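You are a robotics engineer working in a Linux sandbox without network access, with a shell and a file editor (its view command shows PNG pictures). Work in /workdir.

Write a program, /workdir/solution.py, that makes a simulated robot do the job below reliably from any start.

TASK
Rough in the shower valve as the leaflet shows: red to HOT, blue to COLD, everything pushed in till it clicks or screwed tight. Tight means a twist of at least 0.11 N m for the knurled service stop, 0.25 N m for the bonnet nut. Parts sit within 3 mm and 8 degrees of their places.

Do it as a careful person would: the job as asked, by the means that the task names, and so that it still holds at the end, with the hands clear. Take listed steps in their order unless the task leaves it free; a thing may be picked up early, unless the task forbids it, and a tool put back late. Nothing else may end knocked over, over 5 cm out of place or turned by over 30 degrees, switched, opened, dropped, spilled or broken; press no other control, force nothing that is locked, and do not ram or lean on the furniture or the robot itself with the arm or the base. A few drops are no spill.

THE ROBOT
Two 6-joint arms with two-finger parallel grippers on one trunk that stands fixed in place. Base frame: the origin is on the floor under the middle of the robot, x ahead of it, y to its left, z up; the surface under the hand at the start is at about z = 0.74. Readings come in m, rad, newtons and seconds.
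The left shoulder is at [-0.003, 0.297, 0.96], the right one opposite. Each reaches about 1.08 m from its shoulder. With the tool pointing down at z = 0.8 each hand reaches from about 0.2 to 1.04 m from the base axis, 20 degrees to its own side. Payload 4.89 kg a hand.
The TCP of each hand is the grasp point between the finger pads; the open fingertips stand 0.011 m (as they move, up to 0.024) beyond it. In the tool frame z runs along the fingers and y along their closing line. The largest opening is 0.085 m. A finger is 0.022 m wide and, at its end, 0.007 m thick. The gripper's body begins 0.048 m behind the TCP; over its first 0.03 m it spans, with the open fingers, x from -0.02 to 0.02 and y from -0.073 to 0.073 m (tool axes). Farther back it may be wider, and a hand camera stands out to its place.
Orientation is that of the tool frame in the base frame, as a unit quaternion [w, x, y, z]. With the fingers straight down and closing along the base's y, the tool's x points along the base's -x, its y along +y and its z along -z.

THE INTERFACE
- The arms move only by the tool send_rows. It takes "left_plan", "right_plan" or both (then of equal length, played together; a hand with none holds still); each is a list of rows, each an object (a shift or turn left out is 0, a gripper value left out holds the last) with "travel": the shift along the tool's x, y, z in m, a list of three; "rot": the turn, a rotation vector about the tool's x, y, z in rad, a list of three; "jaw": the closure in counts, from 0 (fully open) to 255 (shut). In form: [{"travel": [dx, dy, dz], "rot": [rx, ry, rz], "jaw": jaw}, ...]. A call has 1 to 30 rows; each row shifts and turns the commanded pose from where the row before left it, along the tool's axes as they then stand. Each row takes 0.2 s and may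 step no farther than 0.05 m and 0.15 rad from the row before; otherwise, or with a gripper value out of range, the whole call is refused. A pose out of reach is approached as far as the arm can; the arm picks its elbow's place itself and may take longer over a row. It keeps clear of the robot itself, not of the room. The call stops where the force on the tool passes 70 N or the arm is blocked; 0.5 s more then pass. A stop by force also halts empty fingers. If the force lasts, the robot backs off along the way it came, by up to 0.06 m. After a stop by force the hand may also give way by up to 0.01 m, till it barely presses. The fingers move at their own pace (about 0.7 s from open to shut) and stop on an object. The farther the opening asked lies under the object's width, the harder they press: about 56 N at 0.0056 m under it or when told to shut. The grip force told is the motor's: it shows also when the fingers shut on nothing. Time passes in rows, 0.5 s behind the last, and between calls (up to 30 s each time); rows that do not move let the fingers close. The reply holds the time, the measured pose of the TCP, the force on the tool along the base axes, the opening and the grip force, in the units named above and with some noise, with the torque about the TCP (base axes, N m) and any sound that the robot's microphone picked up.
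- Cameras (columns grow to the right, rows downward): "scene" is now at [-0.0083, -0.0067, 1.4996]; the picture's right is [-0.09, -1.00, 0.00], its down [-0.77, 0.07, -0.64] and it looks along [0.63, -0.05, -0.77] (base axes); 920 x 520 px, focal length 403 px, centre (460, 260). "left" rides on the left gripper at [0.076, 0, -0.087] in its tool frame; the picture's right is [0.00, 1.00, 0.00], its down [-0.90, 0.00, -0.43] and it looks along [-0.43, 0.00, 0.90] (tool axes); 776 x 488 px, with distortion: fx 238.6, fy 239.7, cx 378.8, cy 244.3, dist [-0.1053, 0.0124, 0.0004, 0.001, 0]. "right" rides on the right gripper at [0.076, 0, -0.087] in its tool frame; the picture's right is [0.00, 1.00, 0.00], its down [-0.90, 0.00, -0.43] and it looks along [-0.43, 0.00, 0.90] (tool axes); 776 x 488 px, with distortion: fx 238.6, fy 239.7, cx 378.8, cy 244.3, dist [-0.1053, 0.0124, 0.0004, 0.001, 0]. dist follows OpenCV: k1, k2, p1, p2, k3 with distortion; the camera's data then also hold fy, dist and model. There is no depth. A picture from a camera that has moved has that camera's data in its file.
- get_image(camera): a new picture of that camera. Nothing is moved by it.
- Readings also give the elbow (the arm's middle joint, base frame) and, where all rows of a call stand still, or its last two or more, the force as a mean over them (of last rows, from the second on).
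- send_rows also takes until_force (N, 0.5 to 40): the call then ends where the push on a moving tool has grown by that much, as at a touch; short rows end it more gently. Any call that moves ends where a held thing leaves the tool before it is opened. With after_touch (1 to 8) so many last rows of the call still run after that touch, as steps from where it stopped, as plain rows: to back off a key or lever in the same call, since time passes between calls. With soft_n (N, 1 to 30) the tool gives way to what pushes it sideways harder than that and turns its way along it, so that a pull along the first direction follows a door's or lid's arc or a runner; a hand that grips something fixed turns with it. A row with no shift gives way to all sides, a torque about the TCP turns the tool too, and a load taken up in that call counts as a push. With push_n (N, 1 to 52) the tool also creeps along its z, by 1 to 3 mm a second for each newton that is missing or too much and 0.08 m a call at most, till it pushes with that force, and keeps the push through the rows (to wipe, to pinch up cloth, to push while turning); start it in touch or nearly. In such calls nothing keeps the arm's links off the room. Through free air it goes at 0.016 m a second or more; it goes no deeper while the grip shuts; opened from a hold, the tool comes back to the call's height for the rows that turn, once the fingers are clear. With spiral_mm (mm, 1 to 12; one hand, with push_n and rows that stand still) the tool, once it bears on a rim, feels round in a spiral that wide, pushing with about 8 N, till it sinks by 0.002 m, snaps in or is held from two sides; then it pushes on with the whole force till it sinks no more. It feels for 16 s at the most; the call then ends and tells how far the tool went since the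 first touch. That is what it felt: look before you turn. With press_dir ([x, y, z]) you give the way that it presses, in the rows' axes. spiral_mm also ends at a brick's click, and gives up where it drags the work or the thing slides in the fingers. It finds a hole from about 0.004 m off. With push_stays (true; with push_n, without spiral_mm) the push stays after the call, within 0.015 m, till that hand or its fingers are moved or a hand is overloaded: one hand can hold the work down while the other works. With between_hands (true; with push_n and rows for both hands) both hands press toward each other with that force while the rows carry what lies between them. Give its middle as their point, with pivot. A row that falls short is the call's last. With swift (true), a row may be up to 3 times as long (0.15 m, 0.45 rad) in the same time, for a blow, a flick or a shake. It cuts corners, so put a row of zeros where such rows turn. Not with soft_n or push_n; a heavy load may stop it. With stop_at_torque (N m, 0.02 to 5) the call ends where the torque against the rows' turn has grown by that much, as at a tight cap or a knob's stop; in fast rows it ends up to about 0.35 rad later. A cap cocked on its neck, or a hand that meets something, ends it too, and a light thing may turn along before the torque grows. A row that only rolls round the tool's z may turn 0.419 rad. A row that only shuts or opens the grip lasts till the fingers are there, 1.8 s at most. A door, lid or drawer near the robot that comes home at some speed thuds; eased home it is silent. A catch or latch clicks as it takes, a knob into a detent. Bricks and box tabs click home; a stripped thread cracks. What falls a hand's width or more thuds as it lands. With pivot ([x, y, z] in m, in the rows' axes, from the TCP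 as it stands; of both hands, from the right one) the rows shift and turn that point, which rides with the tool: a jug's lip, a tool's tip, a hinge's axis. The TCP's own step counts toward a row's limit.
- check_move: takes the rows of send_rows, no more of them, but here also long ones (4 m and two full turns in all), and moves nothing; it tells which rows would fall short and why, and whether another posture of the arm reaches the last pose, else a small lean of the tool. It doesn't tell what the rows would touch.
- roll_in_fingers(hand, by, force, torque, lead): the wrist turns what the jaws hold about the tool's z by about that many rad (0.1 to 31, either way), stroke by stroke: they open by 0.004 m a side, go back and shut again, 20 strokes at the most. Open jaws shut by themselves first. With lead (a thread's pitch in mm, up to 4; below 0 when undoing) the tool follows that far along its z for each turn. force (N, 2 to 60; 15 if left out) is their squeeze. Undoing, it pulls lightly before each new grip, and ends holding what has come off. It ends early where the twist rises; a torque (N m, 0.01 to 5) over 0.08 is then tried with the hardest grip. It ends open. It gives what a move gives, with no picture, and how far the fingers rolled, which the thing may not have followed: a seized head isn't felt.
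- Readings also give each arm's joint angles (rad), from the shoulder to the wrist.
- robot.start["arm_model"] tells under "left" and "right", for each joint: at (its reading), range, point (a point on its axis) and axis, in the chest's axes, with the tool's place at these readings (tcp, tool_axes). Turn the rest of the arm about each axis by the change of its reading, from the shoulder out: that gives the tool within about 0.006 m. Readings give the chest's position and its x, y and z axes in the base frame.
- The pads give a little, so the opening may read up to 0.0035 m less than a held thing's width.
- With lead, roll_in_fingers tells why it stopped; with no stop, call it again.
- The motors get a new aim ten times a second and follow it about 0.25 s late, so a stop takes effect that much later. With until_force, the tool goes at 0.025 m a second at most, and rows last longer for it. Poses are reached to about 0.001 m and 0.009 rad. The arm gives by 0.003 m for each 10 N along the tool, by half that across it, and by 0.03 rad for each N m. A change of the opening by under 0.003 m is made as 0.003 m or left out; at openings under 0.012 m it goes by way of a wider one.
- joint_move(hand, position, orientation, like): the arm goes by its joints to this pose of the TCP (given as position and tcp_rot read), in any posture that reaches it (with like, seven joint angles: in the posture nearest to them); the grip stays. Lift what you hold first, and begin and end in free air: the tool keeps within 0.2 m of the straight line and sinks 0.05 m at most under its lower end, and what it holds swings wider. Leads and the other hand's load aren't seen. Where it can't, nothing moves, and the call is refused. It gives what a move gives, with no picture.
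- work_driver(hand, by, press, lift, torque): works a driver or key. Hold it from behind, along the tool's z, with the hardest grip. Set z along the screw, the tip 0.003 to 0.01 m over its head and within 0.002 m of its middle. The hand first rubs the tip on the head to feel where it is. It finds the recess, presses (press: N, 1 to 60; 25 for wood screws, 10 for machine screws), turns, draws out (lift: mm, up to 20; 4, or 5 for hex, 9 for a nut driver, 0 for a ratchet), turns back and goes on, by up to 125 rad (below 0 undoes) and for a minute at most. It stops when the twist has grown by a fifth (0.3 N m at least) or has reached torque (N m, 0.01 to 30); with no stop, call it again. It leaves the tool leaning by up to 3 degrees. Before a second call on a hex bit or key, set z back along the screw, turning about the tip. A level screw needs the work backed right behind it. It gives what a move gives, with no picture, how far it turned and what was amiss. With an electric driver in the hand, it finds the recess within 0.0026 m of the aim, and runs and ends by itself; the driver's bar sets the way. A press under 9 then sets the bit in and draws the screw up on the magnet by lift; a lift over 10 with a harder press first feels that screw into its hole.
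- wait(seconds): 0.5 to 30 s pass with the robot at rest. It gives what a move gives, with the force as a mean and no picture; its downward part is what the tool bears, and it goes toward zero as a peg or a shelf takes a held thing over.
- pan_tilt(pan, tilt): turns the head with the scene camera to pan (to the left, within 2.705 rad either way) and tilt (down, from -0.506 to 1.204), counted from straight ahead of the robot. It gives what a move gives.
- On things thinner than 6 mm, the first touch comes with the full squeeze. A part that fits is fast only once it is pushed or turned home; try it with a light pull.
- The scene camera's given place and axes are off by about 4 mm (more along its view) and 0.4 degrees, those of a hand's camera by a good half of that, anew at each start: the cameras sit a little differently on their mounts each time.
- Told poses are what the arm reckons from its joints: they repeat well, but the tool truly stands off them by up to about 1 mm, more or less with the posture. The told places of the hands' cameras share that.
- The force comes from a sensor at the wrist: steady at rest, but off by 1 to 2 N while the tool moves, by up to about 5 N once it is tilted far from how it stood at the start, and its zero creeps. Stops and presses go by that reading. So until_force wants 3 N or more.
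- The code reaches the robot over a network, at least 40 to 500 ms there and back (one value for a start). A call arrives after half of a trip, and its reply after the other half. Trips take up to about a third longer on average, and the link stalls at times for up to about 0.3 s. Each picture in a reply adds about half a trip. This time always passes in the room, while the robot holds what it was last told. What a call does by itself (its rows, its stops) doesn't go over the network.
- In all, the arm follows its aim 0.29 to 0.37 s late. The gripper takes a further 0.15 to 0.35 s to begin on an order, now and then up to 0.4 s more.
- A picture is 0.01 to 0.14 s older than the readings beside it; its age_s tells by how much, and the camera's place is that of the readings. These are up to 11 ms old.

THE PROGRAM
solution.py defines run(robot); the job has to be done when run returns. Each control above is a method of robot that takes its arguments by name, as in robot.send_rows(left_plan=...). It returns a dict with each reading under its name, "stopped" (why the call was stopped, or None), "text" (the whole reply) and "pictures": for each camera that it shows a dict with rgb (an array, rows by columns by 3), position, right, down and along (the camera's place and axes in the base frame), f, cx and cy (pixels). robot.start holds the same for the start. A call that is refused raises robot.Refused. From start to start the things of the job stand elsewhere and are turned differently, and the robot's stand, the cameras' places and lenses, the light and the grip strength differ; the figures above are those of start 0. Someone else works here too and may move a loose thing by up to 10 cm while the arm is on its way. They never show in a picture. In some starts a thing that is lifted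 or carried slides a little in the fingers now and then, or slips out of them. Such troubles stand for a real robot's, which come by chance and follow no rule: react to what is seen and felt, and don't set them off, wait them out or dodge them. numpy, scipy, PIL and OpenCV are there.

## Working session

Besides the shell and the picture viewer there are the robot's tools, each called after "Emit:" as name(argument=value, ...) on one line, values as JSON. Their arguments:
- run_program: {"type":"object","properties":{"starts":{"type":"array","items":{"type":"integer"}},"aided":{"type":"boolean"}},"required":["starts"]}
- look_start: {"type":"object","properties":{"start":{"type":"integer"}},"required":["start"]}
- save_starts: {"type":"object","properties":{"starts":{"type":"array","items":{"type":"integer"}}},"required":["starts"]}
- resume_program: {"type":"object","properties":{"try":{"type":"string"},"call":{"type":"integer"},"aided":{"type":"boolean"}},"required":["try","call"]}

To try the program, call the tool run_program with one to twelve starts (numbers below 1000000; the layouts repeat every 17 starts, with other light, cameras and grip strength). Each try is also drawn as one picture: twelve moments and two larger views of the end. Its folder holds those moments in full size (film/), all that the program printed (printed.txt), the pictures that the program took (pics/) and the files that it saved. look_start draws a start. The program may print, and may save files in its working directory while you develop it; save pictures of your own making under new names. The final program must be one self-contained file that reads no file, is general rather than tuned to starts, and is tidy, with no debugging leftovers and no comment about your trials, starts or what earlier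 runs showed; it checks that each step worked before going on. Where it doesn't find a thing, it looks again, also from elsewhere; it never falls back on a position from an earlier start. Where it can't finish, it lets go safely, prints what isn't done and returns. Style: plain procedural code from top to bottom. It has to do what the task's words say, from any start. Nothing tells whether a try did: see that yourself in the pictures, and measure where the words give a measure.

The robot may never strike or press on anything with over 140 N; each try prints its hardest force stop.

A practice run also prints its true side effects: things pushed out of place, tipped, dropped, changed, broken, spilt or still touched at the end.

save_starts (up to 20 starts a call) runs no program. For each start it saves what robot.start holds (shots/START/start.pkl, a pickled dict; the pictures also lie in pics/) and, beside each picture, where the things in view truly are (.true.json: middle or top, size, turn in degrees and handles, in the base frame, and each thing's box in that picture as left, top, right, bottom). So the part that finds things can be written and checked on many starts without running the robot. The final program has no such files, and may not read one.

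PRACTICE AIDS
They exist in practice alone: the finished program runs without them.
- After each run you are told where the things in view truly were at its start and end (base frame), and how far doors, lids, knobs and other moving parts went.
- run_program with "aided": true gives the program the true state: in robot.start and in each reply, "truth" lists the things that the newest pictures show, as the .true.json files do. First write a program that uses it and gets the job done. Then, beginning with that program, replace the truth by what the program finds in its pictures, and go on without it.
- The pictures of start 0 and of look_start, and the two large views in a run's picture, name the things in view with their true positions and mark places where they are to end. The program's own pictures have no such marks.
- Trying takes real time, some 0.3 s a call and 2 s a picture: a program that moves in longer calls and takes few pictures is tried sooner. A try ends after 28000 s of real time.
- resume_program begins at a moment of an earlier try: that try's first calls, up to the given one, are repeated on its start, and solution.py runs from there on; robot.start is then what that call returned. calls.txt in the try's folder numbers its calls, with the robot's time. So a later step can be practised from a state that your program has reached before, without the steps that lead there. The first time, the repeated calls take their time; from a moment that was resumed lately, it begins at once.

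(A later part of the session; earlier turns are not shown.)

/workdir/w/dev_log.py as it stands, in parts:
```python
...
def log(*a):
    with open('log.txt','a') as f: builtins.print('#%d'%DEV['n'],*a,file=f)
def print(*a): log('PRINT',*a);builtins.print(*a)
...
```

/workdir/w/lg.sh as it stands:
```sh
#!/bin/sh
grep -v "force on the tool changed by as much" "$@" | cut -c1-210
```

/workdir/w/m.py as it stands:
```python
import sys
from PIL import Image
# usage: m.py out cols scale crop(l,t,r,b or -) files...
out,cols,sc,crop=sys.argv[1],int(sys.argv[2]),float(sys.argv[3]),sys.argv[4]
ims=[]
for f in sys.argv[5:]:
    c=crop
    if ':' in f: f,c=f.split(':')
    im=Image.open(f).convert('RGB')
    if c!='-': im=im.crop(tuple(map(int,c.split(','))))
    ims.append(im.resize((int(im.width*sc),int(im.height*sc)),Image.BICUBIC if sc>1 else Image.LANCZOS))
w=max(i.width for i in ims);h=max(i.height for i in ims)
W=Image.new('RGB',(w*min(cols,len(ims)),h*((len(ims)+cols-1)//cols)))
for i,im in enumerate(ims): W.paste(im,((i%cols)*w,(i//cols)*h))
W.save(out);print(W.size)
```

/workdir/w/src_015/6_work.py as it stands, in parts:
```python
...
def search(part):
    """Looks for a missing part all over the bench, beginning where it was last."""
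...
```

Emit:
run_program(starts=[19,20,21,22,23,24,26,27,28,29,32,33], aided=true)

```text
start 19: the program ran to its end; ended at 1391 s after 437 calls; force stops 0; side effects: none; picture: runs/016_start19/film.png
truly, at the start (base frame, m): valve cartridge middle [0.768, -0.201, 0.78], turned 36.0 degrees; red supply tail middle [0.706, 0.104, 0.748], turned 163.0 degrees; red test cap middle [0.797, 0.275, 0.752], turned 112.0 degrees; knurled service stop middle [0.76, -0.118, 0.751], turned -112.0 degrees; blue supply tail middle [0.522, -0.212, 0.748], turned -25.0 degrees; blue test cap middle [0.534, -0.101, 0.752], turned -51.0 degrees; knurled service stop middle [0.704, -0.304, 0.751], turned -81.0 degrees; copper riser middle [0.433, -0.294, 0.748], turned 69.0 degrees; blanking plug middle [0.583, -0.143, 0.752], turned -147.0 degrees; bonnet nut middle [0.563, 0.002, 0.748], turned -70.0 degrees; limit ring middle [0.787, 0.166, 0.748], turned -8.0 degrees; plaster guard middle [0.862, 0.074, 0.768], turned 176.0 degrees; drilled block middle [0.633, -0.265, 0.75], turned -135.0 degrees
truly, at the end (base frame, m): red supply tail middle [0.802, 0.046, 0.782], turned 135.0 degrees; red test cap middle [0.837, 0.08, 0.782], turned 135.0 degrees; knurled service stop middle [0.746, -0.01, 0.809], turned 153.0 degrees; blue supply tail middle [0.605, -0.151, 0.782], turned -45.0 degrees; blue test cap middle [0.57, -0.186, 0.782], turned -45.0 degrees; knurled service stop middle [0.661, -0.095, 0.809], turned -166.0 degrees; copper riser middle [0.772, -0.121, 0.782], turned 45.0 degrees; blanking plug middle [0.661, -0.01, 0.782], turned -135.0 degrees; plaster guard middle [0.704, -0.053, 0.839], turned 176.0 degrees; drilled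 block middle [0.633, -0.265, 0.75], turned -135.0 degrees
The valve is roughed in.

start 20: the program ran to its end; ended at 1225 s after 407 calls; force stops 0; side effects: none; picture: runs/016_start20/film.png
truly, at the start (base frame, m): valve cartridge middle [0.576, 0.461, 0.78], turned -163.0 degrees; red supply tail middle [0.477, 0.575, 0.748], turned 178.0 degrees; red test cap middle [0.361, 0.742, 0.752], turned 155.0 degrees; knurled service stop middle [0.542, 0.311, 0.751], turned 50.0 degrees; blue supply tail middle [0.454, 0.17, 0.748], turned 23.0 degrees; blue test cap middle [0.383, 0.073, 0.752], turned 3.0 degrees; knurled service stop middle [0.315, 0.346, 0.751], turned -49.0 degrees; copper riser middle [0.655, 0.124, 0.748], turned 130.0 degrees; blanking plug middle [0.283, 0.265, 0.752], turned -68.0 degrees; bonnet nut middle [0.292, 0.553, 0.748], turned -113.0 degrees; limit ring middle [0.33, 0.433, 0.748], turned 0.0 degrees; plaster guard middle [0.518, 0.715, 0.768], turned 37.0 degrees; drilled block middle [0.535, 0.21, 0.75], turned -90.0 degrees
truly, at the end (base frame, m): red supply tail middle [0.435, 0.549, 0.782], turned 180.0 degrees; red test cap middle [0.435, 0.598, 0.782], turned 180.0 degrees; knurled service stop middle [0.435, 0.47, 0.809], turned 30.0 degrees; blue supply tail middle [0.435, 0.271, 0.782], turned -180.0 degrees; blue test cap middle [0.435, 0.222, 0.782], turned 0.0 degrees; knurled service stop middle [0.435, 0.35, 0.809], turned -104.0 degrees; copper riser middle [0.532, 0.41, 0.782], turned 90.0 degrees; blanking plug middle [0.375, 0.41, 0.783], turned -90.0 degrees; plaster guard middle [0.435, 0.41, 0.839], turned 7.0 degrees; louver slat middle [0.361, 1.017, 0.772],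 turned -90.0 degrees; louver slat middle [0.407, 1.017, 0.772], turned -90.0 degrees
blue supply tail: it is not in the fingers as it should be
The valve is roughed in.

start 21: the program ran to its end; ended at 1265 s after 435 calls; force stops 0; side effects: none; picture: runs/016_start21/film.png
truly, at the start (base frame, m): valve cartridge middle [0.92, 0.056, 0.78], turned -16.0 degrees; red supply tail middle [0.881, 0.187, 0.748], turned 129.0 degrees; red test cap middle [0.798, 0.112, 0.752], turned 155.0 degrees; knurled service stop middle [0.61, -0.109, 0.751], turned -57.0 degrees; blue supply tail middle [0.534, -0.122, 0.748], turned -43.0 degrees; blue test cap middle [0.498, -0.096, 0.752], turned -67.0 degrees; knurled service stop middle [0.628, -0.013, 0.751], turned 39.0 degrees; copper riser middle [0.493, -0.244, 0.748], turned 21.0 degrees; blanking plug middle [0.546, -0.027, 0.752], turned -136.0 degrees; bonnet nut middle [0.576, 0.029, 0.748], turned -42.0 degrees; limit ring middle [0.845, -0.153, 0.748], turned -161.0 degrees; plaster guard middle [0.674, 0.08, 0.768], turned -80.0 degrees; drilled block middle [0.668, -0.23, 0.75], turned -135.0 degrees
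truly, at the end (base frame, m): red supply tail middle [0.837, 0.081, 0.782], turned 135.0 degrees; red test cap middle [0.872, 0.116, 0.782], turned 135.0 degrees; knurled service stop middle [0.697, -0.06, 0.809], turned -165.0 degrees; blue supply tail middle [0.64, -0.116, 0.782], turned -45.0 degrees; blue test cap middle [0.606, -0.151, 0.782], turned -45.0 degrees; knurled service stop middle [0.781, 0.025, 0.809], turned 120.0 degrees; copper riser middle [0.807, -0.086, 0.782], turned 45.0 degrees; blanking plug middle [0.696, 0.025, 0.782], turned -135.0 degrees; plaster guard middle [0.739, -0.018, 0.839], turned -64.0 degrees
limit ring: it is not in the fingers as it should be
The valve is roughed in.

start 22: the program ran to its end; ended at 1285 s after 443 calls; force stops 0; side effects: none; picture: runs/016_start22/film.png
truly, at the start (base frame, m): valve cartridge middle [0.789, -0.275, 0.78], turned 64.0 degrees; red supply tail middle [0.881, 0.134, 0.748], turned 153.0 degrees; red test cap middle [0.802, 0.09, 0.752], turned 138.0 degrees; knurled service stop middle [0.632, -0.162, 0.751], turned -139.0 degrees; blue supply tail middle [0.551, -0.275, 0.748], turned -52.0 degrees; blue test cap middle [0.568, -0.149, 0.752], turned -25.0 degrees; knurled service stop middle [0.865, -0.135, 0.751], turned 116.0 degrees; copper riser middle [0.717, -0.438, 0.748], turned 14.0 degrees; blanking plug middle [0.615, -0.057, 0.752], turned -129.0 degrees; bonnet nut middle [0.717, 0.083, 0.748], turned 114.0 degrees; limit ring middle [0.609, -0.286, 0.748], turned 125.0 degrees; plaster guard middle [1.057, 0.137, 0.768], turned 169.0 degrees; drilled block middle [0.668, -0.3, 0.75], turned -135.0 degrees
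truly, at the end (base frame, m): red supply tail middle [0.837, 0.01, 0.782], turned 135.0 degrees; red test cap middle [0.872, 0.045, 0.782], turned 135.0 degrees; knurled service stop middle [0.781, -0.046, 0.809], turned 135.0 degrees; blue supply tail middle [0.641, -0.187, 0.782], turned -45.0 degrees; blue test cap middle [0.606, -0.221, 0.782], turned 135.0 degrees; knurled service stop middle [0.697, -0.131, 0.809], turned -167.0 degrees; copper riser middle [0.807, -0.157, 0.782], turned 45.0 degrees; blanking plug middle [0.696, -0.046, 0.782], turned -134.0 degrees; plaster guard middle [0.739, -0.088, 0.839], turned 154.0 degrees; drilled block middle [0.668, -0.3, 0.75], turned -135.0 degrees
valve cartridge: it is not home
blue test cap: it is not in the fingers as it should be
The valve is roughed in.

start 23: the program ran to its end; ended at 1168 s after 382 calls; force stops 0; side effects: none; picture: runs/016_start23/film.png
truly, at the start (base frame, m): valve cartridge middle [0.653, 0.066, 0.78], turned -70.0 degrees; red supply tail middle [0.727, 0.147, 0.748], turned 143.0 degrees; red test cap middle [0.823, 0.16, 0.752], turned 150.0 degrees; knurled service stop middle [0.587, -0.185, 0.751], turned -72.0 degrees; blue supply tail middle [0.588, -0.081, 0.748], turned -18.0 degrees; blue test cap middle [0.433, -0.129, 0.752], turned -18.0 degrees; knurled service stop middle [0.5, -0.231, 0.751], turned 126.0 degrees; copper riser middle [0.595, -0.265, 0.748], turned 47.0 degrees; blanking plug middle [0.569, 0.012, 0.752], turned -143.0 degrees; bonnet nut middle [0.78, -0.141, 0.748], turned -153.0 degrees; limit ring middle [0.914, -0.099, 0.748], turned 114.0 degrees; plaster guard middle [1.032, 0.076, 0.768], turned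 152.0 degrees; drilled block middle [0.668, -0.23, 0.75], turned -135.0 degrees; leaflet middle [0.915, -0.31, 0.873], turned -140.0 degrees
truly, at the end (base frame, m): red supply tail middle [0.837, 0.081, 0.782], turned 135.0 degrees; red test cap middle [0.872, 0.116, 0.782], turned 135.0 degrees; knurled service stop middle [0.697, -0.06, 0.809], turned -164.0 degrees; blue supply tail middle [0.641, -0.116, 0.782], turned -45.0 degrees; blue test cap middle [0.606, -0.151, 0.782], turned -45.0 degrees; knurled service stop middle [0.781, 0.025, 0.809], turned 137.0 degrees; copper riser middle [0.807, -0.086, 0.782], turned 45.0 degrees; blanking plug middle [0.696, 0.025, 0.782], turned -135.0 degrees; plaster guard middle [0.739, -0.018, 0.839], turned 137.0 degrees
The valve is roughed in.

start 24: the program ran to its end; ended at 1117 s after 331 calls; force stops 0; side effects: none; picture: runs/016_start24/film.png
truly, at the start (base frame, m): valve cartridge middle [0.683, 0.289, 0.78], turned 131.0 degrees; red supply tail middle [0.715, 0.228, 0.748], turned 148.0 degrees; red test cap middle [0.834, 0.378, 0.752], turned 166.0 degrees; knurled service stop middle [0.59, -0.014, 0.751], turned 125.0 degrees; blue supply tail middle [0.486, -0.024, 0.748], turned -36.0 degrees; blue test cap middle [0.549, -0.036, 0.752], turned -62.0 degrees; knurled service stop middle [0.658, -0.184, 0.751], turned 156.0 degrees; copper riser middle [0.576, -0.249, 0.748], turned 72.0 degrees; blanking plug middle [0.535, 0.077, 0.752], turned -129.0 degrees; bonnet nut middle [0.6, 0.189, 0.748], turned -27.0 degrees; limit ring middle [0.866, 0.107, 0.748], turned -95.0 degrees; plaster guard middle [0.831, 0.201, 0.768], turned -23.0 degrees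; drilled block middle [0.633, -0.124, 0.75], turned -135.0 degrees
truly, at the end (base frame, m): valve cartridge middle [0.683, 0.289, 0.78], turned 131.0 degrees; red supply tail middle [0.715, 0.228, 0.748], turned 148.0 degrees; red test cap middle [0.834, 0.378, 0.752], turned 166.0 degrees; knurled service stop middle [0.661, 0.046, 0.809], turned -150.0 degrees; blue supply tail middle [0.486, -0.024, 0.748], turned -36.0 degrees; blue test cap middle [0.549, -0.036, 0.752], turned -62.0 degrees; knurled service stop middle [0.862, -0.041, 0.755], turned 36.0 degrees; copper riser middle [0.576, -0.249, 0.748], turned 72.0 degrees; blanking plug middle [0.535, 0.077, 0.752], turned -129.0 degrees; bonnet nut middle [0.6, 0.189, 0.748], turned -27.0 degrees; limit ring middle [0.866, 0.107, 0.748], turned -95.0 degrees; plaster guard middle [0.831, 0.201, 0.768], turned -23.0 degrees
service stop at COLD: the right hand was stopped on its way
service stop at HOT: it could not be made out from near by
service stop at HOT: it is nowhere to be seen
service stop at HOT: it could not be made out from near by
service stop at HOT: it could not be made out from near by
service stop at HOT: it could not be made out from near by
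service stop at HOT: it could not be made out from near by
service stop at HOT: it could not be made out from near by
service stop at HOT: it could not be made out from near by
Stopped: the service stop at HOT could not be fitted
Not done: service stop at HOT, valve cartridge, bonnet nut, limit ring, red supply tail, blue supply tail, blue test cap, red test cap, blanking plug, copper riser, plaster guard

start 26: the program ran to its end; ended at 2137 s after 547 calls; force stops 0; side effects: sv stop0 on the floor; picture: runs/016_start26/film.png
truly, at the start (base frame, m): valve cartridge middle [0.9, 0.362, 0.78], turned -102.0 degrees; red supply tail middle [0.748, 0.15, 0.748], turned 124.0 degrees; red test cap middle [0.887, 0.217, 0.752], turned 139.0 degrees; knurled service stop middle [0.734, -0.157, 0.751], turned 169.0 degrees; blue supply tail middle [0.503, -0.15, 0.748], turned -65.0 degrees; blue test cap middle [0.483, -0.063, 0.752], turned -43.0 degrees; knurled service stop middle [0.435, -0.23, 0.751], turned -68.0 degrees; copper riser middle [0.572, -0.288, 0.748], turned 47.0 degrees; blanking plug middle [0.631, -0.105, 0.752], turned -168.0 degrees; bonnet nut middle [0.888, 0.048, 0.748], turned -16.0 degrees; limit ring middle [0.604, -0.173, 0.748], turned -77.0 degrees; plaster guard middle [1.065, 0.094, 0.768], turned -88.0 degrees; drilled block middle [0.668, -0.23, 0.75], turned -135.0 degrees; leaflet middle [0.883, -0.272, 0.873], turned -134.0 degrees
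truly, at the end (base frame, m): valve cartridge middle [0.9, 0.362, 0.78], turned -102.0 degrees; red supply tail middle [0.748, 0.15, 0.748], turned 124.0 degrees; red test cap middle [0.887, 0.217, 0.752], turned 139.0 degrees; blue supply tail middle [0.503, -0.15, 0.748], turned -65.0 degrees; blue test cap middle [0.483, -0.063, 0.752], turned -43.0 degrees; knurled service stop middle [0.435, -0.23, 0.751], turned -68.0 degrees; copper riser middle [0.572, -0.288, 0.748], turned 47.0 degrees; blanking plug middle [0.631, -0.105, 0.752], turned -168.0 degrees; bonnet nut middle [0.888, 0.048, 0.748], turned -16.0 degrees; limit ring middle [0.604, -0.173, 0.748], turned -77.0 degrees; plaster guard middle [1.065, 0.094, 0.768], turned -88.0 degrees
service stop at COLD: the left hand was stopped on its way
service stop at COLD: the left hand was stopped on its way
service stop at COLD: it could not be made out from near by
service stop at COLD: it could not be made out from near by
service stop at COLD: it could not be made out from near by
service stop at COLD: it could not be made out from near by
Stopped: the service stop at COLD could not be fitted
Not done: service stop at COLD, service stop at HOT, valve cartridge, bonnet nut, limit ring, red supply tail, blue supply tail, blue test cap, red test cap, blanking plug, copper riser, plaster guard

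start 27: the program ran to its end; ended at 1288 s after 421 calls; force stops 0; side effects: none; picture: runs/016_start27/film.png
truly, at the start (base frame, m): valve cartridge middle [0.617, 0.002, 0.78], turned 99.0 degrees; red supply tail middle [0.938, 0.03, 0.748], turned 155.0 degrees; red test cap middle [0.809, 0.092, 0.752], turned 145.0 degrees; knurled service stop middle [0.542, -0.057, 0.751], turned -60.0 degrees; blue supply tail middle [0.542, -0.141, 0.748], turned -51.0 degrees; blue test cap middle [0.451, -0.178, 0.752], turned -59.0 degrees; knurled service stop middle [0.618, -0.08, 0.751], turned 84.0 degrees; copper riser middle [0.745, -0.395, 0.748], turned 64.0 degrees; blanking plug middle [0.595, -0.235, 0.752], turned -165.0 degrees; bonnet nut middle [1.042, 0.173, 0.748], turned -104.0 degrees; limit ring middle [0.61, -0.155, 0.748], turned 79.0 degrees; plaster guard middle [0.906, 0.245, 0.768], turned -159.0 degrees; drilled block middle [0.668, -0.3, 0.75], turned -135.0 degrees
truly, at the end (base frame, m): valve cartridge middle [0.738, -0.087, 0.82], turned -135.0 degrees; red supply tail middle [0.837, 0.01, 0.782], turned 135.0 degrees; red test cap middle [0.872, 0.045, 0.782], turned 135.0 degrees; knurled service stop middle [0.781, -0.046, 0.809], turned 152.0 degrees; blue supply tail middle [0.641, -0.187, 0.782], turned -45.0 degrees; blue test cap middle [0.606, -0.221, 0.782], turned -45.0 degrees; knurled service stop middle [0.697, -0.131, 0.809], turned -165.0 degrees; copper riser middle [0.81, -0.16, 0.773], turned 45.0 degrees; blanking plug middle [0.696, -0.045, 0.782], turned -135.0 degrees; bonnet nut middle [0.739, -0.088, 0.818], turned -131.0 degrees; limit ring middle [0.739, -0.088,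 0.842], turned 34.0 degrees; plaster guard middle [0.906, 0.245, 0.768], turned -159.0 degrees; drilled block middle [0.668, -0.3, 0.75], turned -135.0 degrees
copper riser: no hand can get at it on the valve
copper riser: no hand can get at it on the valve
copper riser: no hand can get at it on the valve
copper riser: no hand can get at it on the valve
copper riser: no hand can get at it on the valve
copper riser: no hand can get at it on the valve
copper riser: no hand can get at it on the valve
copper riser: no hand can get at it on the valve
Stopped: the copper riser could not be fitted
Not done: copper riser, plaster guard

start 28: the program ran to its end; ended at 1897 s after 561 calls; force stops 0; side effects: none; picture: runs/016_start28/film.png
truly, at the start (base frame, m): valve cartridge middle [0.937, 0.279, 0.78], turned 57.0 degrees; red supply tail middle [0.774, 0.089, 0.748], turned 156.0 degrees; red test cap middle [0.917, 0.216, 0.752], turned 161.0 degrees; knurled service stop middle [0.717, -0.452, 0.751], turned -132.0 degrees; blue supply tail middle [0.549, -0.062, 0.748], turned -50.0 degrees; blue test cap middle [0.474, -0.184, 0.752], turned -26.0 degrees; knurled service stop middle [0.638, 0.014, 0.751], turned -21.0 degrees; copper riser middle [0.562, -0.292, 0.748], turned 21.0 degrees; blanking plug middle [0.639, -0.149, 0.752], turned -143.0 degrees; bonnet nut middle [0.937, -0.064, 0.748], turned 79.0 degrees; limit ring middle [0.841, 0.14, 0.748], turned 73.0 degrees; plaster guard middle [1.05, 0.096, 0.768], turned 114.0 degrees; drilled block middle [0.704, -0.265, 0.75], turned -135.0 degrees
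truly, at the end (base frame, m): red supply tail middle [0.873, 0.046, 0.782], turned 135.0 degrees; red test cap middle [0.907, 0.08, 0.782], turned 135.0 degrees; knurled service stop middle [0.817, -0.01, 0.809], turned 136.0 degrees; blue supply tail middle [0.676, -0.151, 0.782], turned -45.0 degrees; blue test cap middle [0.641, -0.186, 0.782], turned -45.0 degrees; knurled service stop middle [0.732, -0.095, 0.809], turned -166.0 degrees; copper riser middle [0.843, -0.121, 0.782], turned 45.0 degrees; blanking plug middle [0.732, -0.01, 0.782], turned -135.0 degrees; plaster guard middle [0.774, -0.053, 0.839], turned 114.0 degrees
service stop at HOT: it could not be made out from near by
service stop at HOT: it could not be made out from near by
service stop at HOT: it could not be made out from near by
red supply tail: the fingers met something on their way down
The valve is roughed in.

start 29: the program ran to its end; ended at 1211 s after 403 calls; force stops 0; side effects: none; picture: runs/016_start29/film.png
truly, at the start (base frame, m): valve cartridge middle [0.688, -0.098, 0.78], turned 100.0 degrees; red supply tail middle [0.862, 0.177, 0.748], turned 105.0 degrees; red test cap middle [0.852, 0.261, 0.752], turned 124.0 degrees; knurled service stop middle [0.869, 0.013, 0.751], turned 134.0 degrees; blue supply tail middle [0.544, -0.076, 0.748], turned -29.0 degrees; blue test cap middle [0.505, -0.014, 0.752], turned -27.0 degrees; knurled service stop middle [0.762, 0.15, 0.751], turned -117.0 degrees; copper riser middle [0.494, -0.178, 0.748], turned 63.0 degrees; blanking plug middle [0.422, 0.033, 0.752], turned -142.0 degrees; bonnet nut middle [0.545, 0.096, 0.748], turned 118.0 degrees; limit ring middle [0.693, 0.216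, 0.748], turned 148.0 degrees; plaster guard middle [1.0, 0.072, 0.768], turned 117.0 degrees; leaflet middle [0.816, -0.27, 0.873], turned -131.0 degrees; drilled block middle [0.598, -0.159, 0.75], turned -135.0 degrees
truly, at the end (base frame, m): red supply tail middle [0.767, 0.152, 0.782], turned 135.0 degrees; red test cap middle [0.801, 0.186, 0.782], turned 135.0 degrees; knurled service stop middle [0.626, 0.011, 0.809], turned -150.0 degrees; blue supply tail middle [0.57, -0.045, 0.782], turned -45.0 degrees; blue test cap middle [0.535, -0.08, 0.782], turned -45.0 degrees; knurled service stop middle [0.711, 0.096, 0.809], turned 153.0 degrees; copper riser middle [0.737, -0.015, 0.782], turned 45.0 degrees; blanking plug middle [0.625, 0.096, 0.783], turned -135.0 degrees; plaster guard middle [0.668, 0.053, 0.839], turned 116.0 degrees
The valve is roughed in.

start 32: the program ran to its end; ended at 1198 s after 406 calls; force stops 0; side effects: none; picture: runs/016_start32/film.png
truly, at the start (base frame, m): valve cartridge middle [0.848, 0.095, 0.78], turned -21.0 degrees; red supply tail middle [0.761, 0.124, 0.748], turned 166.0 degrees; red test cap middle [0.8, 0.26, 0.752], turned 158.0 degrees; knurled service stop middle [0.61, -0.019, 0.751], turned 175.0 degrees; blue supply tail middle [0.579, -0.196, 0.748], turned -47.0 degrees; blue test cap middle [0.467, -0.14, 0.752], turned -12.0 degrees; knurled service stop middle [0.536, 0.008, 0.751], turned -17.0 degrees; copper riser middle [0.566, -0.335, 0.748], turned 56.0 degrees; blanking plug middle [0.496, -0.071, 0.752], turned -133.0 degrees; bonnet nut middle [0.665, 0.076, 0.748], turned 34.0 degrees; limit ring middle [1.04, 0.092, 0.748], turned -161.0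 degrees; plaster guard middle [0.937, 0.019, 0.768], turned -174.0 degrees; drilled block middle [0.633, -0.265, 0.75], turned -135.0 degrees; leaflet middle [0.896, -0.333, 0.873], turned -148.0 degrees
truly, at the end (base frame, m): red supply tail middle [0.802, 0.046, 0.782], turned 135.0 degrees; red test cap middle [0.837, 0.08, 0.782], turned 135.0 degrees; knurled service stop middle [0.746, -0.01, 0.809], turned 154.0 degrees; blue supply tail middle [0.605, -0.151, 0.782], turned -45.0 degrees; blue test cap middle [0.57, -0.186, 0.782], turned -45.0 degrees; knurled service stop middle [0.661, -0.095, 0.809], turned -165.0 degrees; copper riser middle [0.772, -0.121, 0.782], turned 45.0 degrees; blanking plug middle [0.661, -0.01, 0.782], turned -135.0 degrees; plaster guard middle [0.704, -0.053, 0.839], turned -177.0 degrees; drilled block middle [0.633, -0.265, 0.75], turned -135.0 degrees
The valve is roughed in.

start 33: the program ran to its end; ended at 1266 s after 440 calls; force stops 0; side effects: none; picture: runs/016_start33/film.png
truly, at the start (base frame, m): valve cartridge middle [0.74, 0.108, 0.78], turned -11.0 degrees; red supply tail middle [0.884, 0.241, 0.748], turned 158.0 degrees; red test cap middle [0.952, 0.306, 0.752], turned 146.0 degrees; knurled service stop middle [0.732, -0.113, 0.751], turned -53.0 degrees; blue supply tail middle [0.61, 0.046, 0.748], turned -9.0 degrees; blue test cap middle [0.548, -0.077, 0.752], turned -39.0 degrees; knurled service stop middle [0.808, -0.362, 0.751], turned -115.0 degrees; copper riser middle [0.564, -0.202, 0.748], turned 57.0 degrees; blanking plug middle [0.662, -0.065, 0.752], turned -102.0 degrees; bonnet nut middle [1.038, 0.226, 0.748], turned -37.0 degrees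; limit ring middle [0.894, 0.157, 0.748], turned -156.0 degrees; plaster guard middle [0.966, 0.11, 0.768], turned 131.0 degrees; drilled block middle [0.704, -0.194, 0.75], turned -135.0 degrees; leaflet middle [1.009, -0.127, 0.873], turned -131.0 degrees
truly, at the end (base frame, m): red supply tail middle [0.873, 0.116, 0.782], turned 135.0 degrees; red test cap middle [0.907, 0.151, 0.782], turned 135.0 degrees; knurled service stop middle [0.817, 0.06, 0.809], turned 150.0 degrees; blue supply tail middle [0.676, -0.081, 0.782], turned -45.0 degrees; blue test cap middle [0.641, -0.115, 0.782], turned -45.0 degrees; knurled service stop middle [0.732, -0.025, 0.809], turned -165.0 degrees; copper riser middle [0.843, -0.051, 0.782], turned 45.0 degrees; blanking plug middle [0.732, 0.06, 0.782], turned -135.0 degrees; plaster guard middle [0.774, 0.018, 0.839], turned 131.0 degrees
The valve is roughed in.
```

```bash
cd /workdir; for n in 24 26; do echo == $n; w/lg.sh runs/016_start$n/log.txt | grep -v "^#[0-9]* search" | head -60; done
```

```text
== 24
#5 spot_valve 0.77 [704.  96.] 48
#7 spot_valve 0.79 [705.8  89. ] 45
#7 spot_leaflet 0.91 [890.2 -11.1] 56
#7 spot_leaflet 0.54 [904.3 -10.3] 54
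#15 spot_valve 0.71 [703.  89.] 45
#15 fit_valve [703.2  88.6 739.5] [-1.   1.5  0. ] 0.83
#25 spot_valve 0.64 [703.  89.] 45
#25 fit_valve [703.   89.2 739.7] [-0.5 -0.6  1.9] 0.82
#51 spot_block 0.52 [ 631.3 -123.6] 45
#53 look_closely service stop at COLD left 0.88 [ 656.8 -183.9  750. ] 0
#63 pick_up right home cost 1.4 lean 30 w 21.1/21.2 F 42
#64     send_rows stopped in row 12 (right hand): the held thing left the tool; the commanded pose is now the measured one
#64 PRINT service stop at COLD: the right hand was stopped on its way
#70 look_closely service stop at COLD right 0.91 [589.6 -12.7 750.2] 0
#77 pick_up right home cost 1.3 lean 45 w 21.1/21.2 F 42
#79 measure_held mid [-0.4  0.1  1.1] rot [ 0.   2.9 -0. ] tip [ 0.1 -0.3 -0.4] 0.63 true (array([-0.3, -0.9,  0.2]), 0)
#85 shows_at service stop at COLD 0.84 (array([0.2, 0.9, 4.8]), 0, -150.0)
#89     roll_in_fingers fingers rolled: 18.326 | strokes: 7
#90     roll_in_fingers fingers rolled: 0.332 | strokes: 2 | stopped: the twist at the wrist rose to the torque asked for
#92 screw_down True
#98 push 6 gap 0.4 F [-0.4  1.1  4.6]
#99 press_end 0.4
#99 do_step DONE service stop at COLD 393 cpu 68
#165 PRINT service stop at HOT: it could not be made out from near by
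#203 PRINT service stop at HOT: it is nowhere to be seen
#229 PRINT service stop at HOT: it could not be made out from near by
#249 PRINT service stop at HOT: it could not be made out from near by
#269 PRINT service stop at HOT: it could not be made out from near by
#289 PRINT service stop at HOT: it could not be made out from near by
#309 PRINT service stop at HOT: it could not be made out from near by
#329 PRINT service stop at HOT: it could not be made out from near by
#329 PRINT Stopped: the service stop at HOT could not be fitted
#331 PRINT Not done: service stop at HOT, valve cartridge, bonnet nut, limit ring, red supply tail, blue supply tail, blue test cap, red test cap, blanking plug, copper riser, plaster guard
== 26
#5 spot_valve 0.69 [734. -12.] 48
#8 spot_valve 0.78 [739.9 -17.4] 45
#8 spot_leaflet 0.95 [ 786.4 -200.4] 48
#8 spot_leaflet 0.75 [ 818.  -195.2] 46
#16 spot_valve 0.78 [739.9 -17.4] 45
#16 fit_valve [739.1 -17.8 740.9] [-0.1 -0.4  1.5] 0.83
#27 spot_valve 0.57 [738.5 -18.8] 45
#27 fit_valve [738.5 -17.4 739.7] [-2.4 -2.8 -0.1] 0.8
#53 spot_block 0.48 [ 667.2 -230.1] 45
#55 look_closely service stop at COLD left 0.91 [ 733.1 -157.2  751.4] 0
#63 pick_up left ASIDE cost 0.2 lean 15 w 21.1/21.2 F 60
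#64     send_rows stopped in row 3 (left hand): the held thing left the tool; the commanded pose is now the measured one
#64 PRINT service stop at COLD: the left hand was stopped on its way
#70 look_closely service stop at COLD left 0.83 [ 777.1 -167.3  755.4] -1
#77 pick_up left ASIDE cost 2.4 lean 15 w 21.1/22.1 F 59
#84 look_closely service stop at COLD left 0.85 [590.4  45.6 755.4] -1
#92 pick_up left ASIDE cost 2.3 lean 0 w 21.1/22.1 F 59
#99 look_closely service stop at COLD left 0.87 [591.7  44.6 755.4] -1
#106 pick_up left ASIDE cost 2.3 lean 0 w 21.1/22.1 F 60
#113 look_closely service stop at COLD left 0.86 [590.4  45.3 755.4] -1
#122 pick_up left ASIDE cost 2.3 lean 0 w 21.1/22.1 F 59
#129 look_closely service stop at COLD left 0.86 [590.4  45.  755.4] -1
#136 pick_up left ASIDE cost 2.3 lean 0 w 21.1/22.1 F 59
#143 look_closely service stop at COLD left 0.86 [590.6  45.9 755.4] -1
#150 pick_up left ASIDE cost 2.3 lean 0 w 21.1/21.6 F 58
#157 look_closely service stop at COLD left 0.85 [589.8  45.5 755.4] -1
#164 pick_up left ASIDE cost 2.3 lean 0 w 21.1/22.1 F 60
#171 look_closely service stop at COLD left 0.87 [591.5  45.  755.4] -1
#179 pick_up left ASIDE cost 2.3 lean 0 w 21.1/21.6 F 59
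#186 look_closely service stop at COLD left 0.86 [590.4  45.1 755.4] -1
#193 pick_up left ASIDE cost 2.3 lean 0 w 21.1/21.6 F 59
#200 look_closely service stop at COLD left 0.86 [590.3  45.4 755.4] -1
#207 pick_up left ASIDE cost 2.3 lean 0 w 21.1/21.6 F 59
#214 look_closely service stop at COLD left 0.86 [590.6  45.4 755.4] -1
#221 pick_up left ASIDE cost 2.3 lean 0 w 21.1/21.6 F 59
#228 look_closely service stop at COLD left 0.86 [590.   45.  755.4] -1
#235 pick_up left ASIDE cost 2.3 lean 0 w 21.1/21.6 F 59
#242 look_closely service stop at COLD left 0.86 [591.2  45.2 755.4] -1
#249 pick_up left ASIDE cost 2.3 lean 0 w 21.1/21.6 F 59
#256 look_closely service stop at COLD left 0.86 [590.9  45.5 755.4] -1
#263 pick_up left ASIDE cost 2.3 lean 0 w 21.1/21.6 F 59
#270 look_closely service stop at COLD left 0.85 [590.5  45.2 755.4] -1
#277 pick_up left ASIDE cost 2.3 lean 0 w 21.1/21.6 F 59
#284 look_closely service stop at COLD left 0.85 [590.4  45.3 755.4] -1
#291 pick_up left ASIDE cost 2.3 lean 0 w 21.1/21.6 F 59
#298 look_closely service stop at COLD left 0.85 [590.8  45.7 755.4] -1
#306 pick_up left ASIDE cost 2.3 lean 0 w 21.1/21.6 F 60
#313 look_closely service stop at COLD left 0.86 [591.7  45.  755.4] -1
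#320 pick_up left ASIDE cost 2.3 lean 0 w 21.1/21.6 F 59
#327 look_closely service stop at COLD left 0.85 [590.1  45.2 755.4] -1
#335 pick_up left ASIDE cost 2.3 lean 0 w 21.1/21.6 F 59
#342 look_closely service stop at COLD left 0.86 [591.6  45.3 755.4] -1
#349 pick_up left ASIDE cost 2.3 lean 0 w 21.1/21.6 F 59
#356 look_closely service stop at COLD left 0.86 [590.   44.9 755.4] -1
#364 pick_up left ASIDE cost 2.3 lean 0 w 21.1/21.6 F 60
#371 look_closely service stop at COLD left 0.86 [591.5  44.3 755.4] -1
#378 pick_up left ASIDE cost 2.3 lean 0 w 21.1/21.6 F 60
#385 look_closely service stop at COLD left 0.86 [590.7  45.5 755.4] -1
#394 pick_up left ASIDE cost 2.3 lean 0 w 21.1/21.6 F 59
#401 look_closely service stop at COLD left 0.85 [590.2  45.1 755.4] -1
```

```bash
cd /workdir; w/lg.sh runs/016_start26/log.txt | tail -12;  for n in 27 28 20 21 22; do echo == $n; w/lg.sh runs/016_start$n/log.txt | grep -B7 -A4 "PRINT" | grep -v "no hand can get" | head -48; done
```

```text
#472 search service stop at COLD 0.72
#480 search service stop at COLD 0.71
#490 search service stop at COLD 0.71
#492 PRINT service stop at COLD: it could not be made out from near by
#498 search service stop at COLD 0.71
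#522 search service stop at COLD 0.71
#532 search service stop at COLD 0.71
#534 PRINT service stop at COLD: it could not be made out from near by
#540 search service stop at COLD 0.71
#546 PRINT service stop at COLD: it could not be made out from near by
#546 PRINT Stopped: the service stop at COLD could not be fitted
#547 PRINT Not done: service stop at COLD, service stop at HOT, valve cartridge, bonnet nut, limit ring, red supply tail, blue supply tail, blue test cap, red test cap, blanking plug, copper riser, plaster guar
== 27
#368 do_step DONE blanking plug 1157 cpu 138
#370 look_closely copper riser left 0.9 [ 745.2 -394.1  747.9] 0
#381 pick_up right home cost 0.2 lean 0 w 15.3/15.2 F 53
#384 measure_held mid [ 1.1 -0.4 -3.5] rot [ -0.  -11.9  -0. ] tip [-0.4 -8.2  0.1] 0.74 true (array([ 1.3, -0.6, -3.4]), 76)
#388     send_rows the right tool went since the first touch: [-0.0058, 0.0071, 0.0073] | stopped in row 3 (right hand): it sank and bears again, or is held from two sides; the commanded pose is now the measure
#402 push 43 gap -6.1 F [ 1.6 -3.8  3.6]
#406 shows_at copper riser 0.65 (array([-0.2, -8.9,  4.8]), 100, 45.0)
#408 shows_at copper riser 0.57 (array([-0.2, -8.9,  4.8]), 100, 45.0)
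#410 shows_at copper riser 0.64 (array([-0.2, -8.9,  4.8]), 100, 45.0)
#412 shows_at copper riser 0.59 (array([-0.2, -8.9,  4.8]), 100, 45.0)
#414 shows_at copper riser 0.63 (array([-0.2, -8.9,  4.8]), 100, 45.0)
#416 shows_at copper riser 0.57 (array([-0.2, -8.9,  4.8]), 100, 45.0)
#418 shows_at copper riser 0.65 (array([-0.2, -8.9,  4.8]), 100, 45.0)
#420 shows_at copper riser 0.56 (array([-0.2, -8.9,  4.8]), 100, 45.0)
#420 PRINT Stopped: the copper riser could not be fitted
#421 PRINT Not done: copper riser, plaster guard
== 28
#76     roll_in_fingers fingers rolled: 18.326 | strokes: 7
#77     roll_in_fingers fingers rolled: 0.297 | strokes: 2 | stopped: the twist at the wrist rose to the torque asked for
#79 screw_down True
#85 push 7 gap 0.2 F [-0.7  0.5  5.3]
#86 press_end 0.2
#86 do_step DONE service stop at COLD 386 cpu 69
#116 search service stop at HOT 0.65
#123 PRINT service stop at HOT: it could not be made out from near by
#125 search service stop at HOT 0.61
#137 search service stop at HOT 0.65
#146 search service stop at HOT 0.61
#146 PRINT service stop at HOT: it could not be made out from near by
#158 search service stop at HOT 0.67
#167 search service stop at HOT 0.61
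#179 search service stop at HOT 0.66
#181 PRINT service stop at HOT: it could not be made out from near by
#201 search service stop at HOT 0.68
#203 look_closely service stop at HOT left 0.82 [ 715.9 -452.2  750.6] 0
#213 pick_up right home cost 1.4 lean 30 w 21.1/21.2 F 57
#215 measure_held mid [-0.8 -0.2  0. ] rot [ 0.  -0.9 -0. ] tip [-0.2 -0.7  0.7] 0.48 true (array([-1.5,  0.9, -1.8]), 1)
--
#349 push 18 gap 0.4 F [-0.2 -0.6  2.5]
#353 shows_at limit ring 0.69 (array([-1.1, -0.5,  1. ]), 0, 58.0)
#353 do_step DONE limit ring 1405 cpu 275
#355 look_closely red supply tail right 0.76 [774.7  87.5 746.7] 0
#358 look_closely plaster guard right 0.93 [974.6  79.8 767.2] 1
#368 pick_up left ASIDE cost 0.6 lean 30 w 37.4/37.6 F 56
#375 look_closely red supply tail left 0.79 [773.8  88.1 747.8] 0
#384 PRINT red supply tail: the fingers met something on their way down
#386 look_closely red supply tail left 0.81 [773.7  87.9 747.8] 0
#394 pick_up left home cost 0.3 lean 0 w 15.5/15.2 F 56
#396 measure_held mid [ 0.3 -0.2 -0.1] rot [-0.   0.7 -0. ] tip [-0.2  0.7 -0.3] 0.86 true (array([-0.6,  0.1,  0.2]), 90)
#401     send_rows heard: snap
--
#537 look_closely plaster guard left 0.86 [639.2  24.5 768.4] 1
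#545 pick_up left home cost 0.0 lean 0 w 37.4/37.6 F 55
#547 measure_held mid [ 0.4  0.1 -0.1] rot [-0.1 -1.6 -0. ] tip [0.1 0.4 0.1] 0.85 true (array([-0.2,  1.1, -0.2]), 0)
#554     send_rows heard: snap
#555 push 31 gap -0.5 F [ 1.2 -2.3  4.9]
#559 shows_at plaster guard 0.85 (array([-0.5, -0.2,  0.6]), 0, 114.0)
#559 do_step DONE plaster guard 1886 cpu 332
#561 PRINT The valve is roughed in.
== 20
#246 measure_held mid [ 0.8 -0.1 -0.8] rot [ 0.  1. -0.] tip [-0.1  1.6 -0.8] 0.85 true (array([-0.2,  0.5, -0.3]), 90)
#251     send_rows the left tool went since the first touch: [-0.0016, 0.0, -0.0001] | stopped in row 3 (left hand): it sank and bears again, or is held from two sides; the commanded pose is now the measured on
#253     send_rows heard: snap
#254 push 29 gap 0.7 F [-2.9 -1.2  6.2]
#258 shows_at red supply tail 0.79 (array([1.1, 0.1, 0.5]), 90, 180.0)
#258 do_step DONE red supply tail 891 cpu 102
#260 look_closely blue supply tail left 0.89 [455.1 169.3 747.6] 0
#267 PRINT blue supply tail: it is not in the fingers as it should be
#271 search blue supply tail 0.86
#273 look_closely blue supply tail left 0.82 [386.8 222.4 747.6] 0
#280 pick_up left home cost 0.1 lean 0 w 15.5/16.1 F 42
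#282 measure_held mid [ 0.1 -0.3  1. ] rot [-0.   0.4  0.1] tip [-0.2 -0.7 -0.1] 0.76 true (array([ 0.4, -0.9,  1. ]), 90)
--
#384 look_closely plaster guard left 0.93 [519.3 714.7 768.1] 1
#393 pick_up left home cost 0.0 lean 0 w 37.5/37.6 F 42
#395 measure_held mid [0.1 0.2 0.7] rot [-0.1 -1.2 -0. ] tip [-0.5  0.1 -0.7] 0.84 true (array([0.6, 0.9, 0.4]), 0)
#401     send_rows heard: snap
#402 push 32 gap 0.3 F [-1.6 -3.9  5.7]
#406 shows_at plaster guard 0.87 (array([-0.5, -0.9,  0.9]), 0, 7.0)
#406 do_step DONE plaster guard 1220 cpu 133
#407 PRINT The valve is roughed in.
== 21
#211     roll_in_fingers fingers rolled: 18.151 | strokes: 7
#212     roll_in_fingers fingers rolled: 0.506 | strokes: 2 | stopped: the twist at the wrist rose to the torque asked for
#214 screw_down True
#220 push 6 gap 1.3 F [0.3 3.  4.6]
#221 press_end 1.3
#221 do_step DONE bonnet nut 828 cpu 105
#223 look_closely limit ring left 0.93 [ 846.  -152.   748.4] 1
#232 PRINT limit ring: it is not in the fingers as it should be
#236 search limit ring 0.95
#238 look_closely limit ring right 0.96 [ 755.4 -167.   747.9] 1
#245 pick_up right home cost 0.0 lean 0 w 23.4/23.0 F 43
#247 measure_held mid [0.2 0.1 0.4] rot [ 0.  -0.6  0. ] tip [-0.  -0.1 -0.4] 0.71 true (array([-0.7, -0.4,  0.2]), 0)
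--
#409 look_closely plaster guard left 0.93 [449.7 -94.  768.6] 1
#417 pick_up left home cost 0.0 lean 0 w 37.5/37.1 F 43
#419 measure_held mid [ 0.5 -0.1  0.3] rot [-0.  -1.8 -0. ] tip [ 0.3  0.2 -0.2] 0.85 true (array([ 0.3, -1.1, -0.4]), 0)
#428     send_rows heard: snap
#429 push 30 gap 0.1 F [-2.6  1.3  6.3]
#433 shows_at plaster guard 0.89 (array([1.2, 0.4, 0.4]), 0, -64.0)
#433 do_step DONE plaster guard 1254 cpu 158
#435 PRINT The valve is roughed in.
== 22
#134 look_closely valve cartridge right 0.75 [ 787.9 -274.   781. ] 1
#142 pick_up right home cost 0.1 lean 0 w 23.4/24.0 F 45
#144 measure_held mid [-0.3 -0.   0.7] rot [-0.2 -1.9 -0. ] tip [-1.2 -1.2 -0.7] 0.56 true (array([-1. ,  1.6,  1.3]), 1)
#167 push 50 gap -0.2 F [-0.1  0.  -1.4]
#171 shows_at valve cartridge 0.61 (array([ 0.3, -1.5, -1. ]), 0, -135.0)
#186 push 54 gap 25.1 F [-0.1  0.4 -0.3]
#187 press_end 25.1
#187 PRINT valve cartridge: it is not home
#189 shows_at valve cartridge 0.64 (array([ 0.3, -1.5, -1. ]), 0, -135.0)
#204 push 53 gap 0.4 F [ 0.4 -0.4  4.7]
#205 press_end 0.4
#205 do_step DONE valve cartridge 690 cpu 97
--
#293 pick_up left home cost 0.1 lean 0 w 15.5/15.2 F 45
#295 measure_held mid [0.3 0.2 1.6] rot [-0.  -0.2 -0.1] tip [-0.2 -1.4  0.3] 0.83 true (array([ 1.2, -0.2,  1.6]), 91)
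#298     send_rows the left tool went since the first touch: [0.0115, 0.012, -0.0023] | heard: snap | stopped in row 3 (left hand): it sank and bears again, or is held from two sides; the commanded pose is now 
#300 push 12 gap -1.1 F [1.3 0.  5.1]
#304 shows_at blue supply tail 0.78 (array([-0. , -0. ,  0.5]), 90, -45.0)
#304 do_step DONE blue supply tail 989 cpu 128
#306 look_closely blue test cap left 0.92 [ 568.5 -148.8  752.1] 0
#315 PRINT blue test cap: it is not in the fingers as it should be
#319 search blue test cap 0.85
#321 look_closely blue test cap left 0.88 [553.7 -59.2 752.1] 0
#328 pick_up left home cost 0.1 lean 0 w 24.3/24.8 F 44
#330 measure_held mid [-0.5 -0.  -0.3] rot [-0.  0. -0.] tip [-0.   0.3  0.5] 0.73 true (array([-0.7,  0.3, -0.1]), 90)
--
#416 look_closely plaster guard left 0.96 [1057.1  137.2  768.3] 1
#425 pick_up left home cost 1.2 lean 45 w 37.4/37.2 F 44
#427 measure_held mid [0.2 0.2 0.2] rot [-0.  -0.7  0. ] tip [-0.1  0.5 -0.3] 0.86 true (array([0.1, 0.1, 0.1]), 0)
#436     send_rows heard: snap
#437 push 28 gap 0.0 F [-1.3 -0.9  3.5]
#441 shows_at plaster guard 0.86 (array([ 0.2, -0.1,  0.7]), 0, 154.0)
#441 do_step DONE plaster guard 1274 cpu 153
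#443 PRINT The valve is roughed in.
```

```bash
cd /workdir; cat > w/heldstat.py <<'E'
import sys,re,glob,numpy as np
for f in sorted(glob.glob(sys.argv[1]+'/log.txt')):
    name=''
    for l in open(f):
        if 'look_closely' in l: name=' '.join(l.split()[2:5])
        m=re.search(r'true \(array\((.*)\), (\d+)\)',l)
        if m:
            v=np.array(eval(m[1]));t=int(m[2])
            if abs(v).max()>(3.2 if 'cartr' in name else 1.8) or min(t,abs(t-90))>1: print(f[5:16],name,l.strip())
E
python w/heldstat.py 'runs/01[56]*'
```

```text
015_start18 service stop at #63 measure_held mid [-1.5 -0.2  0.3] rot [ 0.  -1.3 -0. ] tip [-0.2 -1.6  0.9] 0.65 true (array([ 0.1, -0.5, -2.3]), 1)
016_start20 service stop at #75 measure_held mid [1.  0.1 1.7] rot [-0.  -0.9  0. ] tip [ 0.1 -1.2 -1.8] 0.67 true (array([-0. ,  0.5,  2.3]), 3)
016_start20 blue test cap #303 measure_held mid [-0.5 -0.   0.1] rot [-0.   1.3  0.1] tip [-0.   0.2  0.5] 0.65 true (array([ 0.3, -1. , -0.6]), 93)
016_start21 blue supply tail #292 measure_held mid [0.2 0.4 0.1] rot [-0.   0.1  0.1] tip [-0.3 -0.2  0.2] 0.74 true (array([1.9, 0.5, 0.1]), 90)
016_start22 blanking plug left #374 measure_held mid [0.4 0.  2.5] rot [-0.   1.  -0.1] tip [-0.  -2.9  0.4] 0.72 true (array([-0.4, -0.6,  2.7]), 90)
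016_start27 copper riser left #384 measure_held mid [ 1.1 -0.4 -3.5] rot [ -0.  -11.9  -0. ] tip [-0.4 -8.2  0.1] 0.74 true (array([ 1.3, -0.6, -3.4]), 76)
```

```bash
cd /workdir; sed -n '1,3p;160,190p' runs/016_start22/calls.txt | cut -c1-260; grep -n "^#1[4-9][0-9]" runs/016_start22/log.txt | cut -c1-200; echo; grep "^#3[78][0-9]" runs/016_start28/log.txt | cut -c1-200; sed -n '378,386p' runs/016_start28/calls.txt | cut -c1-260
```

```text
1 5.8 s send_rows
2 7.5 s send_rows
3 9.7 s send_rows
160 601.8 s send_rows
161 603.1 s send_rows
162 604.1 s send_rows
163 605.1 s send_rows
164 606.2 s send_rows
165 607.2 s send_rows
166 608.3 s send_rows
167 610.5 s send_rows
168 612.0 s send_rows
169 613.8 s send_rows
170 619.9 s send_rows
171 620.1 s get_image
172 627.1 s send_rows
173 631.8 s send_rows
174 632.8 s send_rows
175 637.6 s send_rows
176 639.0 s send_rows
177 640.5 s send_rows
178 641.9 s send_rows
179 643.1 s send_rows
180 644.4 s send_rows
181 645.4 s send_rows
182 646.5 s send_rows
183 647.5 s send_rows
184 648.5 s send_rows
185 649.6 s send_rows
186 652.3 s send_rows
187 654.1 s send_rows
188 658.0 s send_rows
189 658.2 s get_image
190 664.2 s send_rows
38:#142 pick_up right home cost 0.1 lean 0 w 23.4/24.0 F 45
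39:#144 measure_held mid [-0.3 -0.   0.7] rot [-0.2 -1.9 -0. ] tip [-1.2 -1.2 -0.7] 0.56 true (array([-1. ,  1.6,  1.3]), 1)
40:#149     send_rows stopped in row 7 (right hand): the force on the tool changed by as much as was asked; the commanded pose now lies on the row's line, as far along as the tool got
41:#167 push 50 gap -0.2 F [-0.1  0.  -1.4]
42:#171 shows_at valve cartridge 0.61 (array([ 0.3, -1.5, -1. ]), 0, -135.0)
43:#175     send_rows stopped in row 19 (right hand): the force on the tool changed by as much as was asked; the commanded pose now lies on the row's line, as far along as the tool got
44:#186 push 54 gap 25.1 F [-0.1  0.4 -0.3]
45:#187 press_end 25.1
46:#187 PRINT valve cartridge: it is not home
47:#189 shows_at valve cartridge 0.64 (array([ 0.3, -1.5, -1. ]), 0, -135.0)
48:#194     send_rows stopped in row 19 (right hand): the force on the tool changed by as much as was asked; the commanded pose now lies on the row's line, as far along as the tool got

#371     send_rows stopped in row 10 (left hand): the force on the tool changed by as much as was asked; the commanded pose now lies on the row's line, as far along as the tool got
#375 look_closely red supply tail left 0.79 [773.8  88.1 747.8] 0
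#382     send_rows stopped in row 14 (left hand): the force on the tool changed by as much as was asked; the commanded pose now lies on the row's line, as far along as the tool got
#384 PRINT red supply tail: the fingers met something on their way down
#386 look_closely red supply tail left 0.81 [773.7  87.9 747.8] 0
378 1483.3 s get_image
379 1484.8 s send_rows
380 1486.0 s send_rows
381 1487.2 s send_rows
382 1491.2 s send_rows
383 1492.4 s send_rows
384 1494.4 s send_rows
385 1496.3 s send_rows
386 1496.6 s get_image
```

```bash
cd /workdir; grep "^#4[0-6][0-9]" runs/016_start26/log.txt | cut -c1-200 | head -30; ls runs/016_start24/pics | grep png | tr '\n' ' '; du -sh runs
```

```text
#401 look_closely service stop at COLD left 0.85 [590.2  45.1 755.4] -1
#408 pick_up left ASIDE cost 2.3 lean 0 w 21.1/21.6 F 59
#411     send_rows stopped in row 10 (left hand): the force on the tool changed by as much as was asked; the commanded pose now lies on the row's line, as far along as the tool got
#415 look_closely service stop at COLD left 0.85 [590.9  45.7 755.4] -1
#423 pick_up left ASIDE cost 2.3 lean 0 w 21.1/21.6 F 59
#424     send_rows heard: thud | stopped in row 4 (left hand): the held thing left the tool; the commanded pose is now the measured one
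#424 PRINT service stop at COLD: the left hand was stopped on its way
#444 search service stop at COLD 0.69
#454 search service stop at COLD 0.71
#462 search service stop at COLD 0.72
#464 PRINT service stop at COLD: it could not be made out from near by
000_left.png 000_right.png 000_scene.png 007_scene.png 010_left.png 013_left.png 015_left.png 019_left.png 021_left.png 027_right.png 030_right.png 032_right.png 035_right.png 039_right.png 043_right.png 047_right.png 051_right.png 055_right.png 059_right.png 063_right.png 070_left.png 072_left.png 079_right.png 090_right.png 093_right.png 096_right.png 103_right.png 110_right.png 129_right.png 133_right.png 136_right.png 140_right.png 143_right.png 148_left.png 150_left.png 153_left.png 155_left.png 157_left.png 159_left.png 162_left.png 164_left.png 166_left.png 168_left.png 171_left.png 173_left.png 175_left.png 177_left.png 179_left.png 183_right.png 188_left.png 190_left.png 192_left.png 194_left.png 196_left.png 199_left.png 202_right.png 204_right.png 207_right.png 210_right.png 213_right.png 217_right.png 220_right.png 223_right.png 227_right.png 230_left.png 232_left.png 234_left.png 237_left.png 239_left.png 242_left.png 244_left.png 246_left.png 248_left.png 251_left.png 253_left.png 255_left.png 257_left.png 259_left.png 261_left.png 263_left.png 265_left.png 267_left.png 269_left.png 271_left.png 273_left.png 276_left.png 278_left.png 280_left.png 282_left.png 284_left.png 286_left.png 288_left.png 290_left.png 292_left.png 294_left.png 296_left.png 298_left.png 301_left.png 303_left.png 305_left.png 307_left.png 309_left.png 311_left.png 313_left.png 315_left.png 317_left.png 319_left.png 321_left.png 323_left.png 325_left.png 327_left.png 330_left.png 332_left.png 334_left.png 336_left.png 338_left.png 340_left.png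 342_left.png 344_left.png 346_left.png 348_left.png 350_left.png 352_left.png 354_left.png 356_left.png 359_left.png 361_left.png 363_left.png 365_left.png 367_left.png 369_left.png 371_left.png 373_left.png 375_left.png 1.5G	runs
```

```bash
cd /workdir; cat runs/016_start24/pics/375_left.json | head -c 700; echo; python w/m.py w/a.png 2 0.9 0,0,776,400 runs/016_start24/pics/373_left.png runs/016_start24/pics/375_left.png $(ls runs/016_start26/pics/*.png | tail -1) $(ls runs/016_start28/pics/*.png | sed -n 44p)
```

```text
{"position": [0.6987, 0.3008, 0.9106], "right": [0.5037, -0.8639, 0.0064], "down": [-0.7826, -0.4532, 0.4269], "along": [-0.3658, -0.2201, -0.9043], "f": 238.6, "cx": 378.8, "cy": 244.3, "fy": 239.7, "dist": [-0.1053, 0.0124, 0.0004, 0.001, 0], "model": "radial", "age_s": 0.023}
(1396, 720)
```

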